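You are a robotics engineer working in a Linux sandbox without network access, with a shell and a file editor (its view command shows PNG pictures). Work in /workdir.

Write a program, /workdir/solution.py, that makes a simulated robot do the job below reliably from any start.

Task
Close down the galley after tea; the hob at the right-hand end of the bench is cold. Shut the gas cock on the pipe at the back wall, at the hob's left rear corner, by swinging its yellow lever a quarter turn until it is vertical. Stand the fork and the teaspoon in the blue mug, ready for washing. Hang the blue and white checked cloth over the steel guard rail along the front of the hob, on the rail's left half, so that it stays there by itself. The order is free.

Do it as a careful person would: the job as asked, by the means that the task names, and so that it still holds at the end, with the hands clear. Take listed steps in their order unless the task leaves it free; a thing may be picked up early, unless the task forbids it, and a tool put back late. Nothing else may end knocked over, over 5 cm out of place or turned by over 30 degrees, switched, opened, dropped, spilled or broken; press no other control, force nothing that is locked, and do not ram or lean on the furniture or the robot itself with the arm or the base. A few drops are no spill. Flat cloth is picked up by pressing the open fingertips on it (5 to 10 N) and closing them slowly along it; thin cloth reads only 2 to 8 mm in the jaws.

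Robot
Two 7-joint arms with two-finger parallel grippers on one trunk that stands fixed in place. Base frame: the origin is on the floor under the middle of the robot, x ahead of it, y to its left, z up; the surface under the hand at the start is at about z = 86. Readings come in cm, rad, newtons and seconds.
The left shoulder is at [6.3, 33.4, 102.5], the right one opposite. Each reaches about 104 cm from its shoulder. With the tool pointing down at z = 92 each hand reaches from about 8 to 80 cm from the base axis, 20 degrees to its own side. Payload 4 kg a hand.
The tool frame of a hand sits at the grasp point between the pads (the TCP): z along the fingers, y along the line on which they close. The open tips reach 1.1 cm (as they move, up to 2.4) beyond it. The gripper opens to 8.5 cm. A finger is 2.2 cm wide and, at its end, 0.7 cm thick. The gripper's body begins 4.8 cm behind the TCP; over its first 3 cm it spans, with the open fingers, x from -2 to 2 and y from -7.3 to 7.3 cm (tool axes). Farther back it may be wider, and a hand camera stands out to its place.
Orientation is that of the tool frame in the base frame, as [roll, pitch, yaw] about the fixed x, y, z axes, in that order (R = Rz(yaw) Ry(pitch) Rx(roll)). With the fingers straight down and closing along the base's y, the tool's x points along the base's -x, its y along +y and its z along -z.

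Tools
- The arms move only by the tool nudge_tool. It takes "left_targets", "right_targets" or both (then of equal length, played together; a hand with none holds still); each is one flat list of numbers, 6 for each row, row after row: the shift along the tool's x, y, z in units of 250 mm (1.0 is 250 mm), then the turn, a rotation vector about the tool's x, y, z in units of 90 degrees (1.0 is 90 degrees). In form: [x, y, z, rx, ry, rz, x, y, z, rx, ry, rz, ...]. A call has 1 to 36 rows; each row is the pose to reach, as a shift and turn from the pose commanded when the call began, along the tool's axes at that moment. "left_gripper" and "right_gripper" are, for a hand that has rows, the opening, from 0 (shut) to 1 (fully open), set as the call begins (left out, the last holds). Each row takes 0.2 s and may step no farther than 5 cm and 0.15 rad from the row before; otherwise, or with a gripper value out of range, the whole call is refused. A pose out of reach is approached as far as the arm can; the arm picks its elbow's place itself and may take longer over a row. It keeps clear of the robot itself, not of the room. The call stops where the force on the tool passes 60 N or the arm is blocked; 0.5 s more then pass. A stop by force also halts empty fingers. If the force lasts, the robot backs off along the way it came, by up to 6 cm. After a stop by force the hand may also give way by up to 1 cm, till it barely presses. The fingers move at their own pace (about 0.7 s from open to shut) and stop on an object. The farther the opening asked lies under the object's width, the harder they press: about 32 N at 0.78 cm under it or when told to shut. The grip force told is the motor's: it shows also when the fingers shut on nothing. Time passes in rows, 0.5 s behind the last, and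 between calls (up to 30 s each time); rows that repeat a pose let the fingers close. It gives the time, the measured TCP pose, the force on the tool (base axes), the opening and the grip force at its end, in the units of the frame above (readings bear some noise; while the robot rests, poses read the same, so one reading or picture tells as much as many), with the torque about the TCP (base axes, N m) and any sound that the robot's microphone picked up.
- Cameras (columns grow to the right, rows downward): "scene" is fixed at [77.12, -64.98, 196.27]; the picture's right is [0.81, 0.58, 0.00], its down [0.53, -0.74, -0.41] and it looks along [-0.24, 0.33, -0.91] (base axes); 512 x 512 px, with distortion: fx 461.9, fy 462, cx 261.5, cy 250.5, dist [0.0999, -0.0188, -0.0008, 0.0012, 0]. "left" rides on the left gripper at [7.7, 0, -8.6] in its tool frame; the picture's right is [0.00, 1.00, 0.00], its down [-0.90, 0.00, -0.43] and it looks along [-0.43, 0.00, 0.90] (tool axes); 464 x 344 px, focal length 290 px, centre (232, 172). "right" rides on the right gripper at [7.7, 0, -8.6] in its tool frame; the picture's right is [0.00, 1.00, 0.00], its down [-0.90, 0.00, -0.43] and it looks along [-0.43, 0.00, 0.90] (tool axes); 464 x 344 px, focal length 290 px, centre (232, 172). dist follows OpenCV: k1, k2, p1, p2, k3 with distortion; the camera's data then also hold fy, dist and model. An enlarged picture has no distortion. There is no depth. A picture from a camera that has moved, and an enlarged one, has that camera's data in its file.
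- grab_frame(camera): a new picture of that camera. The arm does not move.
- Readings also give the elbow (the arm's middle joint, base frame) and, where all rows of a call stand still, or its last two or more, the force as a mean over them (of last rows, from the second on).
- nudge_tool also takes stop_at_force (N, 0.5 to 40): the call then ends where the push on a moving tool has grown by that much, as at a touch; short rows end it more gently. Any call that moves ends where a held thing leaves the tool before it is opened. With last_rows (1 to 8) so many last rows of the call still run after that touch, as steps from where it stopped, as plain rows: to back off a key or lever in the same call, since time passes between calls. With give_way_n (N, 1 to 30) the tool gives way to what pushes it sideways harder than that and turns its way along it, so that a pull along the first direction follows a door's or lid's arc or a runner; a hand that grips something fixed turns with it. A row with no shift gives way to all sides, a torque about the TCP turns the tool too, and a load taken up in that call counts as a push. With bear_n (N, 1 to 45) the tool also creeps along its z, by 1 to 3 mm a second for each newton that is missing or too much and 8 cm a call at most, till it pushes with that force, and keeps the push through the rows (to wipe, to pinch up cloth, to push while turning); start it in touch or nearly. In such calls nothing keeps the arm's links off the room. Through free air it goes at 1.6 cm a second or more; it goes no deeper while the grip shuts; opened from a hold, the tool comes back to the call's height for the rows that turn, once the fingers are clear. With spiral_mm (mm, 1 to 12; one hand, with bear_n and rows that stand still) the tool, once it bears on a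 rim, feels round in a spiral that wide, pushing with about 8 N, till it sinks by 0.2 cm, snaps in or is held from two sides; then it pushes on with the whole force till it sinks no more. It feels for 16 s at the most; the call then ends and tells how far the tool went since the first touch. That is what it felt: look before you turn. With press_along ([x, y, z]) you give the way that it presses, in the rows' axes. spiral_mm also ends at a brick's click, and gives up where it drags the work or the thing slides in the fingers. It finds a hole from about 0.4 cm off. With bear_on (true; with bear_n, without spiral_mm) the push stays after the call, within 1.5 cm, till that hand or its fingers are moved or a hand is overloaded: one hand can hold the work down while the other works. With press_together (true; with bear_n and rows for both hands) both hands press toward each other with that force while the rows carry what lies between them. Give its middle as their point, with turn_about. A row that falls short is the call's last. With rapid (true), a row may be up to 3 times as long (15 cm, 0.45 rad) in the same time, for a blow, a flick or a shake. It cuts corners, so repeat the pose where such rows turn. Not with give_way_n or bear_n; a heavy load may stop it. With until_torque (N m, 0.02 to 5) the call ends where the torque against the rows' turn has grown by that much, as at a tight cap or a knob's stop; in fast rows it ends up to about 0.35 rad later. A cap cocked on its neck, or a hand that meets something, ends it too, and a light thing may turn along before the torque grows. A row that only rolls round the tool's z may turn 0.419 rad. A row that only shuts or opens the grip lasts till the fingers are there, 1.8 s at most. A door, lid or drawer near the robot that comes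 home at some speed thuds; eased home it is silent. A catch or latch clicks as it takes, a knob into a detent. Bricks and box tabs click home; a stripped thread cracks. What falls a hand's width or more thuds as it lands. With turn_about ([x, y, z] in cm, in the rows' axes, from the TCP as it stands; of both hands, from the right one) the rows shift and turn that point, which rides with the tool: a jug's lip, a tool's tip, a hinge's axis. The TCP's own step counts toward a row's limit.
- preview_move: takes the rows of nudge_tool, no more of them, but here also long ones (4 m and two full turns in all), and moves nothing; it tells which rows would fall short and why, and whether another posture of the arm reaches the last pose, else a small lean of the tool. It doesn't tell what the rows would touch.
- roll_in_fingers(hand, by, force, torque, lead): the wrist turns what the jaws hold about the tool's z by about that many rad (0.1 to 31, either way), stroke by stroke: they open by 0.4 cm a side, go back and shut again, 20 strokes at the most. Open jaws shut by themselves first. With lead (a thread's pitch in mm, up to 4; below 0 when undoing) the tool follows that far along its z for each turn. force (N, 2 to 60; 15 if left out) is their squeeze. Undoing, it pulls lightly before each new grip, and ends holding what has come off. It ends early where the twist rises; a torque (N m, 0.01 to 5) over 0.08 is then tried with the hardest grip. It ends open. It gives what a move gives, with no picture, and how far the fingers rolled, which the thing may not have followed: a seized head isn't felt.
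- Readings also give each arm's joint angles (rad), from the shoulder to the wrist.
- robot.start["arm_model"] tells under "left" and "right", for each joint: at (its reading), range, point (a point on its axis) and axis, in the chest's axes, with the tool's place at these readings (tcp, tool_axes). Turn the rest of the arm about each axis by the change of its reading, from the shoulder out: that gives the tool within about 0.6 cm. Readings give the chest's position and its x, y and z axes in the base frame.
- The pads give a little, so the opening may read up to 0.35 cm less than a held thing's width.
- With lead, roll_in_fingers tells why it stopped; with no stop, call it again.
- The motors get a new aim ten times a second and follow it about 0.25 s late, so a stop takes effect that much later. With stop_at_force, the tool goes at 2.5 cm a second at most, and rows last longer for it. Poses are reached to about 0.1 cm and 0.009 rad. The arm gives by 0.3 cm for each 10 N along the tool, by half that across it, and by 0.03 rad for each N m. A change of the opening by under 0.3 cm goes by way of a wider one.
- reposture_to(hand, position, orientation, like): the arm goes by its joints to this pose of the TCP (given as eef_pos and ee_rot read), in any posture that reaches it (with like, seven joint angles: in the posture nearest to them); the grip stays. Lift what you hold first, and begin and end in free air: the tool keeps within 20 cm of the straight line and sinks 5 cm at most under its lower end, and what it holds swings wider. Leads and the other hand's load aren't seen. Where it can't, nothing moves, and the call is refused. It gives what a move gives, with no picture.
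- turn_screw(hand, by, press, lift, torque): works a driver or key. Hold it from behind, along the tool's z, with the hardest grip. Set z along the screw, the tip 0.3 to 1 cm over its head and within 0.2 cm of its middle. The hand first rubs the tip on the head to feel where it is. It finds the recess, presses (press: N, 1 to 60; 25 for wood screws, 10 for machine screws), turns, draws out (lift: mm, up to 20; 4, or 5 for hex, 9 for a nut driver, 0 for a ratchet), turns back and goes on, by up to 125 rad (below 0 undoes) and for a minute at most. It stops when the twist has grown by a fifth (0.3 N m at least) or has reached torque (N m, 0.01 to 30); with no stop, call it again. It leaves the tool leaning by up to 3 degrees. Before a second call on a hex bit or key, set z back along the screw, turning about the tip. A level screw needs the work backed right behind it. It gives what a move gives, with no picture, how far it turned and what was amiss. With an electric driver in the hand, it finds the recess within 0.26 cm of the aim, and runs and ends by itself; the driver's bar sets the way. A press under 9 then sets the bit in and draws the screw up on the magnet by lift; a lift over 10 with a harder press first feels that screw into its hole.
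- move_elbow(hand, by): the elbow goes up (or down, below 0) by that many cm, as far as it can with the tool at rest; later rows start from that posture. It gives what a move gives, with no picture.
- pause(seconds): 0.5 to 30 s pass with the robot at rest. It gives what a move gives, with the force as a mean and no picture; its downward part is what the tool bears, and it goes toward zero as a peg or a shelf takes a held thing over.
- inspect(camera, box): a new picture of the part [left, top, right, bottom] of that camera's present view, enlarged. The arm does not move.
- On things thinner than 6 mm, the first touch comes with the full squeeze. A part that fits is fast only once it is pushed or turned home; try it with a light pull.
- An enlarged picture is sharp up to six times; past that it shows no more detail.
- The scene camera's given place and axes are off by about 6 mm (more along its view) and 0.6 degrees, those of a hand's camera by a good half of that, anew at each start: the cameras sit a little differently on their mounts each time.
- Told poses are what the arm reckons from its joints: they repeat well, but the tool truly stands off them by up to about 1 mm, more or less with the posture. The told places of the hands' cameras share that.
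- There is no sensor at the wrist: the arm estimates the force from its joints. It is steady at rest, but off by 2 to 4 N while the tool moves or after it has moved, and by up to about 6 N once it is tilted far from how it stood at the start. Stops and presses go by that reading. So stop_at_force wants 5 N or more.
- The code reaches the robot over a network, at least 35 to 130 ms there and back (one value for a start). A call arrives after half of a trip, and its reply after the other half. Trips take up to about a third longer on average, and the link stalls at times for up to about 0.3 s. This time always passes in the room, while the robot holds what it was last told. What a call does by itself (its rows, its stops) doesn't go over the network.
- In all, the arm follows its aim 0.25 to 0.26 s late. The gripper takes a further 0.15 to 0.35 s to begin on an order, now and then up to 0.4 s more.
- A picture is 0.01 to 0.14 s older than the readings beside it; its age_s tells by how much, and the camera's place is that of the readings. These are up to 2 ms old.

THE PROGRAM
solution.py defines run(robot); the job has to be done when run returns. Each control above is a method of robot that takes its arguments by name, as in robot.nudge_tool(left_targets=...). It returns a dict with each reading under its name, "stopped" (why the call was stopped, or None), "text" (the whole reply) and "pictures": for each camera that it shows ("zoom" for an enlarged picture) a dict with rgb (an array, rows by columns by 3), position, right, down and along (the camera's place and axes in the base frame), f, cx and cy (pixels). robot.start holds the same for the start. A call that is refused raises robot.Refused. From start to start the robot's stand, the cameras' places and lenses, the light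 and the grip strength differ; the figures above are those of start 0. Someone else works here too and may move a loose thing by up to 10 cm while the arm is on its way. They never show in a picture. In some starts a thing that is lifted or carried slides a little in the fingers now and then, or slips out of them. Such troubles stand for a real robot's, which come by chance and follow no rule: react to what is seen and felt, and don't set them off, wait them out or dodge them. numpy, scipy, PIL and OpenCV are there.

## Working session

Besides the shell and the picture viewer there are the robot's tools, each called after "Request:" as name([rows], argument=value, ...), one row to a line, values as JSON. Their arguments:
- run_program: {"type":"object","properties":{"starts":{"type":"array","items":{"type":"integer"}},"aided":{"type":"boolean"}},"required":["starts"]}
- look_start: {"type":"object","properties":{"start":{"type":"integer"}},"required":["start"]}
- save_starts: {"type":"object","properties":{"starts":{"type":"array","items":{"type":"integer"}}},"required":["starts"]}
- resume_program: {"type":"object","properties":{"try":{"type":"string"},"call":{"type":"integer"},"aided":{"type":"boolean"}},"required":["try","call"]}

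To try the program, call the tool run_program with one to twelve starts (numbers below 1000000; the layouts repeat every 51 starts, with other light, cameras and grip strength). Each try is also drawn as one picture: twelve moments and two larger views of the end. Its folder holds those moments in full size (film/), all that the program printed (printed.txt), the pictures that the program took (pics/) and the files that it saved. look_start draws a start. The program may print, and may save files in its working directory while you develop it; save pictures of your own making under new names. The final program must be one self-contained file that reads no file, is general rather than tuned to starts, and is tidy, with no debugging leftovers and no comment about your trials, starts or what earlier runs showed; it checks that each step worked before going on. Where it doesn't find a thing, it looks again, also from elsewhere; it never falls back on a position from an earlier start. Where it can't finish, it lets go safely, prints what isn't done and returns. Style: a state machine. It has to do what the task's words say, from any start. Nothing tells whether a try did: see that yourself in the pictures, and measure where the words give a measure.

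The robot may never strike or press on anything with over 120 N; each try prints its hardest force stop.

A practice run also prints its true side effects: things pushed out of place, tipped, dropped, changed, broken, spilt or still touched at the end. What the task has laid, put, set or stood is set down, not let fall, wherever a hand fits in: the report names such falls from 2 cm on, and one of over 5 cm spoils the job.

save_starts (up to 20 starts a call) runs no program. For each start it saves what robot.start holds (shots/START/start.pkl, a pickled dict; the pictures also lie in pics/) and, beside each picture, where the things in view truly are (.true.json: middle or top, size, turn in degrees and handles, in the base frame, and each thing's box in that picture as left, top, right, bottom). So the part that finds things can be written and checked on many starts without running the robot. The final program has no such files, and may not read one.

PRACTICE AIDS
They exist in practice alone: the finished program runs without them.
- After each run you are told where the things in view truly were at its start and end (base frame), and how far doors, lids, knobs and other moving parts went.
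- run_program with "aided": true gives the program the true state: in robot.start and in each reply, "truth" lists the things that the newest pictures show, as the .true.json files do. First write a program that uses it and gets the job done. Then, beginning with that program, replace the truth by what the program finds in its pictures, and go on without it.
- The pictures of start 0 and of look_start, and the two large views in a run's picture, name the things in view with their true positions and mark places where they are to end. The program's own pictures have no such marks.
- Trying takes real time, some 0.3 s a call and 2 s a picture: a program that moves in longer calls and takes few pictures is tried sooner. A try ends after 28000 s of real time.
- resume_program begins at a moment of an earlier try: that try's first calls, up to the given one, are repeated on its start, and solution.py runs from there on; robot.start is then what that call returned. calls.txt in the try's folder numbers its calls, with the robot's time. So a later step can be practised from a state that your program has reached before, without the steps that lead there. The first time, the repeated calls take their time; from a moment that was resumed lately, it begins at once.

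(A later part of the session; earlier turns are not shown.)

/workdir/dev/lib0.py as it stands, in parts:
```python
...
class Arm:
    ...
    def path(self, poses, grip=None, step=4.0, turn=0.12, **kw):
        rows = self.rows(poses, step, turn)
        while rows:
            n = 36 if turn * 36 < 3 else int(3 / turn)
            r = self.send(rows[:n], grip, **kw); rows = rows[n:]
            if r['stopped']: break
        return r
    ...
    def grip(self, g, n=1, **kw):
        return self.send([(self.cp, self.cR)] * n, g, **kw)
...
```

```bash
cd /workdir
for s in 3 12 5; do echo == $s; sed 's/  */ /g' runs/010_start$s/log.txt | cut -c1-210 | grep -v "^{"; echo; done; for s in 1 2 7 9 15; do echo == $s; grep -E "STOP|refused|MOVED|low elbow|lever end|pinch|over mug" runs/010_start$s/log.txt | sed 's/  */ /g' | cut -c1-170; done
```

```text
== 3
lever end [ 93.37 -43.99 110.41] [ 0.9 -9.9 -0.2]
before t 71.5 fork [ 63. -20. 87.1] yaw -90.0 tilt 0 in tool [ 0.22 2.52 25.35] open 0.0 mug [84.0, -24.0, 86.4]
above t 79.4 fork [ 57.7 -17.6 87.1] yaw -99.0 tilt 0 in tool [-2.38 -5.38 4.9 ] open 3.59 mug [84.0, -24.0, 86.4]
MOVED fork
before t 80.7 fork [ 56. -16.8 87.1] yaw -99.0 tilt 0 in tool [-1.6 -7.08 16.96] open 3.59 mug [84.0, -24.0, 86.4]
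above t 87.2 fork [ 56. -16.8 87.1] yaw -99.0 tilt 0 in tool [-4.81 -0.03 4.91] open 3.56 mug [84.0, -24.0, 86.4]
lifted t 94.4 fork [ 56. -16.9 91.1] yaw -99.0 tilt 0 in tool [-4.84 0.02 1.43] open 1.05 mug [84.0, -24.0, 86.4]
carried t 98.2 fork [ 52.4 -23.1 101. ] yaw -130.0 tilt 20 in tool [-4.76 -0.03 1.45] open 1.05 mug [84.0, -24.0, 86.4]
over mug t 101.4 fork [ 88.2 -21.1 105.9] yaw -145.0 tilt 61 in tool [-4.54 0.02 1.82] open 1.05 mug [84.0, -24.0, 86.4]
in mug t 106.3 fork [ 86.5 -22.3 94.6] yaw -145.0 tilt 61 in tool [-4.54 0.07 1.8 ] open 1.05 mug [84.0, -24.0, 86.4]
released t 110.8 fork [ 86.8 -22.2 93.7] yaw -152.0 tilt 53 in tool [-10.3 0.18 11.71] open 2.51 mug [84.1, -24.0, 86.4]
before t 114.4 teaspoon [ 31. -45. 86.7] yaw -90.0 tilt 0 in tool [-38.96 -5.84 18.74] open 2.51 mug [84.1, -24.0, 86.4]
above t 124.0 teaspoon [ 31. -45. 86.7] yaw -90.0 tilt 0 in tool [-4.42 -0.04 5.28] open 3.59 mug [84.1, -24.0, 86.4]
lifted t 131.2 teaspoon [ 31. -45. 90.9] yaw -90.0 tilt 4 in tool [-4.42 0. 1.71] open 0.84 mug [84.1, -24.0, 86.4]
carried t 136.2 teaspoon [ 52.8 -22.9 100.9] yaw -129.0 tilt 19 in tool [-4.48 0.08 1.68] open 0.84 mug [84.1, -24.0, 86.4]
over mug t 139.0 teaspoon [ 87. -22.2 103.6] yaw -144.0 tilt 56 in tool [-4.39 0.1 1.67] open 0.84 mug [84.1, -24.0, 86.4]
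in mug t 143.9 teaspoon [ 85.2 -23.4 92.4] yaw -143.0 tilt 54 in tool [-4.39 0.11 1.45] open 0.84 mug [84.1, -24.0, 86.4]
released t 148.4 teaspoon [ 85. -23.4 91.9] yaw -142.0 tilt 51 in tool [-9.82 -0.08 10.73] open 2.51 mug [84.1, -24.0, 86.4]
before t 154.3 dish cloth [ 40. -17.9 86.2] yaw None tilt None in tool [-12.94 -16.41 23.91] open 2.51 mug [84.1, -24.0, 86.4]
above t 163.1 dish cloth [ 40. -17.9 86.2] yaw None tilt None in tool [-9.46 -0.27 6.78] open 5.91 mug [84.1, -24.0, 86.4]
pinch 0.24
hanging t 181.9 dish cloth [ 30.9 -47.1 100.9] yaw None tilt None in tool [-1.46 -0.42 10.81] open 0.24 mug [84.1, -24.0, 86.4]
draped t 192.7 dish cloth [ 37.9 -47.2 90.6] yaw None tilt None in tool [-4.17 -0.35 2.01] open 0.24 mug [84.1, -24.0, 86.4]
released t 197.8 dish cloth [ 38.1 -47.1 90.4] yaw None tilt None in tool [-5.03 -0.43 20.21] open 3.43 mug [84.1, -24.0, 86.4]

== 12
lever end [ 93.36 -44.33 110.37] [ 1.2 -14.6 -1.6]
before t 73.7 fork [ 63. -20. 87.1] yaw -90.0 tilt 0 in tool [ 0.32 2.4 25.45] open 0.0 mug [84.0, -24.0, 86.4]
above t 82.2 fork [ 63. -20. 87.1] yaw -90.0 tilt 0 in tool [-4.76 0.04 4.95] open 3.56 mug [84.0, -24.0, 86.4]
lifted t 90.3 fork [ 63. -20. 91.1] yaw -90.0 tilt 0 in tool [-4.69 0.05 1.26] open 1.04 mug [84.0, -24.0, 86.4]
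carried t 95.3 fork [ 52.4 -22.9 100.7] yaw -129.0 tilt 23 in tool [-4.77 -0.1 1.6 ] open 1.04 mug [84.0, -24.0, 86.4]
over mug t 98.6 fork [ 87.9 -20.9 105.9] yaw -145.0 tilt 61 in tool [-4.65 -0.18 1.64] open 1.04 mug [84.0, -24.0, 86.4]
in mug t 103.9 fork [ 86.8 -21.7 94.8] yaw -145.0 tilt 64 in tool [-4.17 -0.2 2.01] open 1.04 mug [84.0, -24.0, 86.4]
released t 108.9 fork [ 86.7 -22.2 93.6] yaw -147.0 tilt 53 in tool [-10.42 0.21 11.49] open 2.52 mug [84.0, -24.0, 86.4]
before t 112.7 teaspoon [ 31. -45. 86.7] yaw -90.0 tilt 0 in tool [-38.84 -5.92 18.78] open 2.52 mug [84.0, -24.0, 86.4]
above t 123.1 teaspoon [ 31. -45. 86.7] yaw -90.0 tilt 0 in tool [-4.35 0.02 5.37] open 3.6 mug [84.0, -24.0, 86.4]
lifted t 130.8 teaspoon [ 30.9 -44.8 86.7] yaw -89.0 tilt 18 in tool [-4.17 -0.08 5.81] open 0.0 mug [84.0, -24.0, 86.4]
STOP t 131.8 right [ 31.02 -40.62 92.51] open 0.0 stopped in row 1 (right hand): the held thing left the tool; the commanded pose is now the measured one
lost t 142.1 teaspoon [ 30.9 -44.8 86.7] yaw -89.0 tilt 18 in tool [-27.32 22.59 21.97] open 8.53 mug [84.0, -24.0, 86.4]
before t 142.1 teaspoon [ 30.9 -44.8 86.7] yaw -89.0 tilt 18 in tool [-27.32 22.59 21.97] open 8.53 mug [84.0, -24.0, 86.4]
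above t 154.6 teaspoon [ 30.9 -44.8 86.7] yaw -89.0 tilt 18 in tool [-4.26 0.02 5.32] open 3.56 mug [84.0, -24.0, 86.4]
lifted t 162.5 teaspoon [ 31.2 -44.9 90.7] yaw -80.0 tilt 92 in tool [-4.42 0.34 1.8 ] open 0.24 mug [84.0, -24.0, 86.4]
carried t 168.6 teaspoon [ 52.8 -22.6 100.9] yaw -121.0 tilt 95 in tool [-4.23 0.09 1.81] open 0.24 mug [84.0, -24.0, 86.4]
over mug t 171.7 teaspoon [ 86.9 -21.9 103.8] yaw -132.0 tilt 99 in tool [-4.17 -0.04 1.78] open 0.24 mug [84.0, -24.0, 86.4]
in mug t 177.0 teaspoon [ 85.3 -23.1 92.5] yaw -132.0 tilt 100 in tool [-4.2 0.02 1.82] open 0.24 mug [84.0, -24.0, 86.4]
released t 181.9 teaspoon [ 85.1 -23. 92.1] yaw -131.0 tilt 96 in tool [-9.63 -0.1 11.05] open 2.6 mug [84.0, -24.0, 86.4]
before t 188.0 dish cloth [ 40. -17.9 86.2] yaw None tilt None in tool [-12.82 -16.36 23.93] open 2.6 mug [84.0, -24.0, 86.4]
above t 196.6 dish cloth [ 40. -17.9 86.2] yaw None tilt None in tool [-9.36 -0.28 6.81] open 6.0 mug [84.0, -24.0, 86.4]
pinch 0.52
hanging t 215.9 dish cloth [ 31. -47.3 101.3] yaw None tilt None in tool [-1.5 -0.22 10.57] open 0.52 mug [84.0, -24.0, 86.4]
draped t 227.3 dish cloth [ 38. -47.3 90.7] yaw None tilt None in tool [-4.24 -0.27 2.07] open 0.52 mug [84.0, -24.0, 86.4]
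released t 232.8 dish cloth [ 38.4 -47.2 90.5] yaw None tilt None in tool [-4.94 -0.31 20.3 ] open 3.4 mug [84.0, -24.0, 86.4]

== 5
lever end [ 93.35 -38.84 110.45] [-1.4 -9.1 0. ]
before t 74.5 fork [ 63. -15. 87.1] yaw -90.0 tilt 0 in tool [ 0.35 2.56 25.35] open 0.0 mug [84.0, -19.0, 86.4]
above t 81.9 fork [ 63. -15. 87.1] yaw -90.0 tilt 0 in tool [-4.77 -0.01 4.97] open 3.6 mug [84.0, -19.0, 86.4]
lifted t 89.7 fork [ 63. -15. 91.1] yaw -91.0 tilt 0 in tool [-4.76 0.04 1.42] open 1.05 mug [84.0, -19.0, 86.4]
carried t 93.9 fork [ 52.5 -18. 101.1] yaw -130.0 tilt 20 in tool [-4.58 0.06 1.4 ] open 1.05 mug [84.0, -19.0, 86.4]
over mug t 97.0 fork [ 87.9 -16.4 106.1] yaw -145.0 tilt 58 in tool [-4.59 0.1 1.44] open 1.05 mug [84.0, -19.0, 86.4]
in mug t 102.0 fork [ 86.2 -17.6 94.8] yaw -145.0 tilt 58 in tool [-4.6 0.11 1.4 ] open 1.05 mug [84.0, -19.0, 86.4]
released t 106.5 fork [ 86.8 -17.2 93.7] yaw -149.0 tilt 53 in tool [-10.19 0.11 11.8 ] open 2.52 mug [84.0, -19.0, 86.4]
before t 110.4 teaspoon [ 31. -40. 86.7] yaw -90.0 tilt 0 in tool [-38.81 -5.81 18.94] open 2.52 mug [84.0, -19.0, 86.4]
above t 119.2 teaspoon [ 31. -40. 86.7] yaw -90.0 tilt 0 in tool [-4.39 -0.03 5.29] open 3.57 mug [84.0, -19.0, 86.4]
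lifted t 126.5 teaspoon [ 31.1 -40. 90.7] yaw -89.0 tilt 6 in tool [-4.39 0.13 1.8 ] open 0.84 mug [84.0, -19.0, 86.4]
carried t 131.7 teaspoon [ 53. -17.8 100.8] yaw -129.0 tilt 21 in tool [-4.25 0.21 1.83] open 0.84 mug [84.0, -19.0, 86.4]
over mug t 134.7 teaspoon [ 87.1 -17.3 103.6] yaw -143.0 tilt 58 in tool [-4.25 0.24 1.78] open 0.84 mug [84.0, -19.0, 86.4]
in mug t 139.9 teaspoon [ 85.7 -18.5 91.9] yaw -117.0 tilt 55 in tool [-4.49 0.48 2.14] open 0.0 mug [84.0, -19.0, 86.4]
released t 144.4 teaspoon [ 85.7 -18.5 91.9] yaw -117.0 tilt 55 in tool [-9.63 0.52 11.29] open 2.59 mug [84.0, -19.0, 86.4]
before t 150.8 dish cloth [ 40. -12.9 86.2] yaw None tilt None in tool [-12.82 -16.33 23.99] open 2.59 mug [84.0, -19.0, 86.4]
above t 159.1 dish cloth [ 40. -12.9 86.2] yaw None tilt None in tool [-9.43 -0.28 6.73] open 5.92 mug [84.0, -19.0, 86.4]
pinch 0.24
hanging t 177.8 dish cloth [ 31. -43. 101.1] yaw None tilt None in tool [-1.44 0.37 10.6 ] open 0.24 mug [84.0, -19.0, 86.4]
draped t 188.7 dish cloth [ 38. -42.4 90.6] yaw None tilt None in tool [-4.23 -0.17 1.99] open 0.24 mug [84.0, -19.0, 86.4]
released t 193.9 dish cloth [ 38.2 -42.4 90.4] yaw None tilt None in tool [-5.18 -0.15 20.21] open 3.43 mug [84.0, -19.0, 86.4]

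== 1
lever end [ 93.38 -33.96 110.4 ] [ -3.3 -11.6 -1.5]
over mug t 101.1 fork [ 88.2 -11. 105.6] yaw -145.0 tilt 63 in tool [-4.85 -0.05 1.9 ] open 1.04 mug [84.0, -14.0, 86.4]
over mug t 140.9 teaspoon [ 86.6 -11.8 103.7] yaw -146.0 tilt 57 in tool [-4.41 0.04 1.75] open 0.84 mug [84.0, -14.0, 86.4]
pinch 0.24
== 2
lever end [ 93.36 -38.95 110.39] [ 1.3 -7.6 -2.1]
over mug t 101.2 fork [ 87.8 -16.4 105.8] yaw -146.0 tilt 58 in tool [-4.83 0. 1.5 ] open 1.05 mug [84.0, -19.0, 86.4]
over mug t 141.5 teaspoon [ 86.8 -17.1 103.3] yaw -147.0 tilt 58 in tool [-4.6 -0.04 1.9 ] open 0.84 mug [84.0, -19.0, 86.4]
pinch 0.25
== 7
lever end [ 93.39 -33.99 110.4 ] [-3.4 -4.2 -4.7]
over mug t 100.1 fork [ 87.8 -11.3 105.9] yaw -145.0 tilt 58 in tool [-4.79 -0.02 1.39] open 1.02 mug [84.0, -14.0, 86.4]
over mug t 140.3 teaspoon [ 86.9 -12. 103.3] yaw -145.0 tilt 58 in tool [-4.36 -0. 1.79] open 0.83 mug [84.0, -14.0, 86.4]
pinch 0.67
== 9
lever end [ 93.41 -43.98 110.41] [ 1.4 -12.8 -6.8]
over mug t 92.0 fork [ 87.8 -21.4 105.9] yaw -145.0 tilt 58 in tool [-4.82 -0.01 1.5 ] open 1.06 mug [84.0, -24.0, 86.4]
over mug t 130.2 teaspoon [ 86.7 -21.8 103.4] yaw -145.0 tilt 57 in tool [-4.45 -0. 1.71] open 0.82 mug [84.0, -24.0, 86.4]
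pinch 0.23
== 15
lever end [ 93.37 -44.02 110.42] [-0.3 -1.7 1.8]
over mug t 95.8 fork [ 87.8 -21.4 105.9] yaw -145.0 tilt 58 in tool [-4.83 -0. 1.45] open 1.04 mug [84.0, -24.0, 86.4]
over mug t 134.5 teaspoon [ 86.7 -21.8 103.6] yaw -146.0 tilt 57 in tool [-4.37 -0.1 1.71] open 0.83 mug [84.0, -24.0, 86.4]
pinch 0.23
```

```bash
cd /workdir
cat > dev/data.py <<'E'
import pickle, glob, numpy as np, cv2
np.set_printoptions(precision=2, suppress=True, linewidth=200)
def load(run):
    return pickle.load(open(f'{run}/log.pkl','rb'))
def tags(run):
    D={}
    for e in load(run): D[e[0]]=e
    return D
def sheet(items,out,n=4,sc=1.0):
    o=[]
    for t,im in items:
        im=im if im.ndim==3 else np.dstack([im]*3)
        im=np.ascontiguousarray(np.clip(im,0,255).astype(np.uint8)[:,:,::-1])
        if sc!=1: im=cv2.resize(im,None,fx=sc,fy=sc,interpolation=cv2.INTER_AREA if sc<1 else cv2.INTER_CUBIC)
        cv2.putText(im,t,(4,14),0,0.45,(0,0,0),3);cv2.putText(im,t,(4,14),0,0.45,(0,255,255),1); o.append(im)
    H=max(i.shape[0] for i in o); W=max(i.shape[1] for i in o)
    o=[np.pad(i,((0,H-i.shape[0]),(0,W-i.shape[1]),(0,0))) for i in o]
    while len(o)%n: o.append(np.zeros_like(o[0]))
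    cv2.imwrite(out,np.vstack([np.hstack(o[i:i+n]) for i in range(0,len(o),n)]))
E
python3 - <<'E'
import sys; sys.path.insert(0,'dev')
from data import *
D=tags('runs/010_start5'); print(list(D))
sheet([(k,D[k][1]['rgb']) for k in ['V1','R2','R4','R3','R1','V2','V3','V4','L1','L2','L3','L4','P1teaspoon','P2teaspoon','Hfork','C2','C3','E1','E2','E3']],'dev/m.png',5,0.8)
E
```

```text
['V1', 'R2', 'R4', 'R3', 'R1', 'V2', 'V3', 'V4', 'L1', 'L2', 'L3', 'L4', 'M0fork', 'P1fork', 'P2fork', 'Gfork', 'M1fork', 'Hfork', 'M2fork', 'M0teaspoon', 'P1teaspoon', 'P2teaspoon', 'Gteaspoon', 'M1teaspoon', 'Hteaspoon', 'M2teaspoon', 'M3', 'C1', 'C2', 'C3', 'C4', 'E1', 'E2', 'E3']
```

View /workdir/dev/m.png

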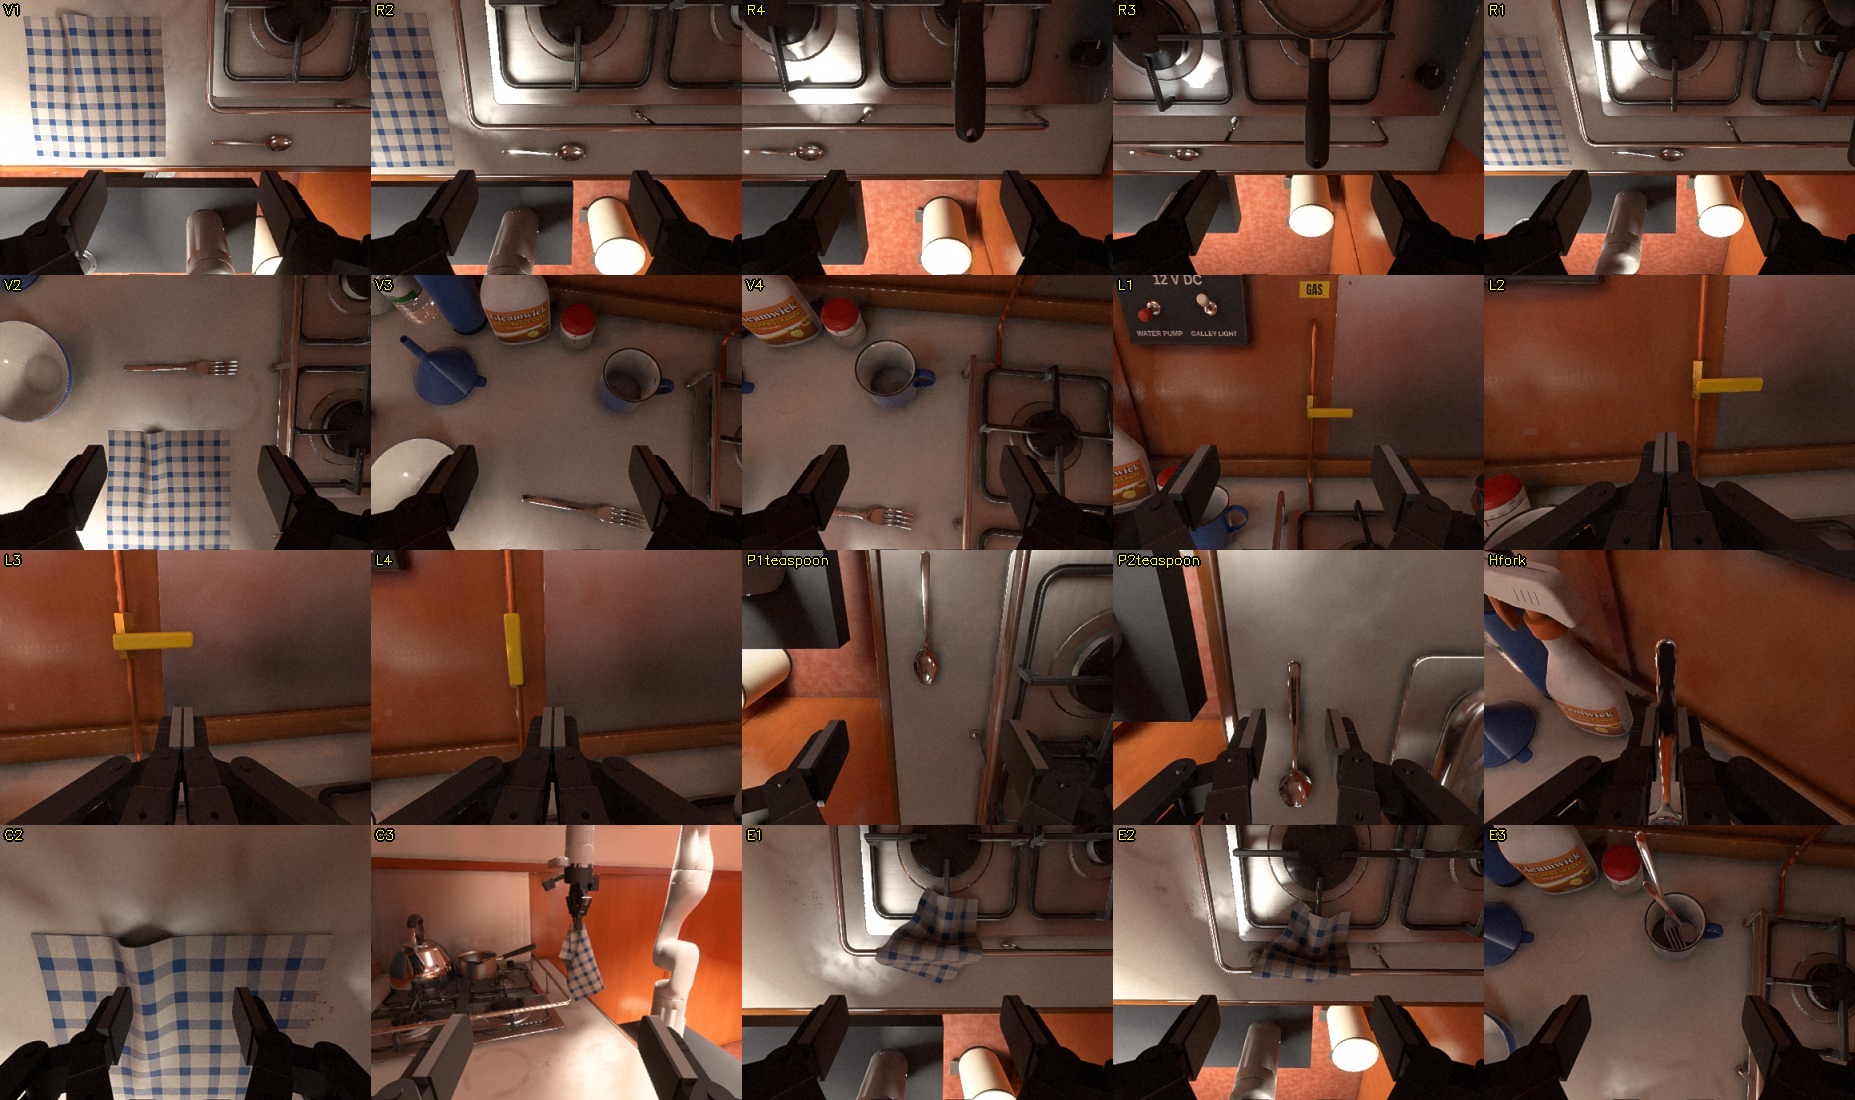

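```bash
cd /workdir; ls; ls dev; ls runs; nproc; free -g
```

```text
dev
pics
runs
shots
solution.py
start0
data.py
exp1.py
exp2.py
exp3.py
exp4.py
exp5.py
geo.py
lib0.py
m.png
m2.png
mont.py
s1.png
s2.png
sheet.py
tab.py
002_start1
004_start0
005_start0
006_start0
007_start0
008_start0
009_start0
010_start1
010_start12
010_start15
010_start2
010_start3
010_start5
010_start7
010_start9
2
               total        used        free      shared  buff/cache   available
Mem:               3           0           3           0           0           3
Swap:              0           0           0
```

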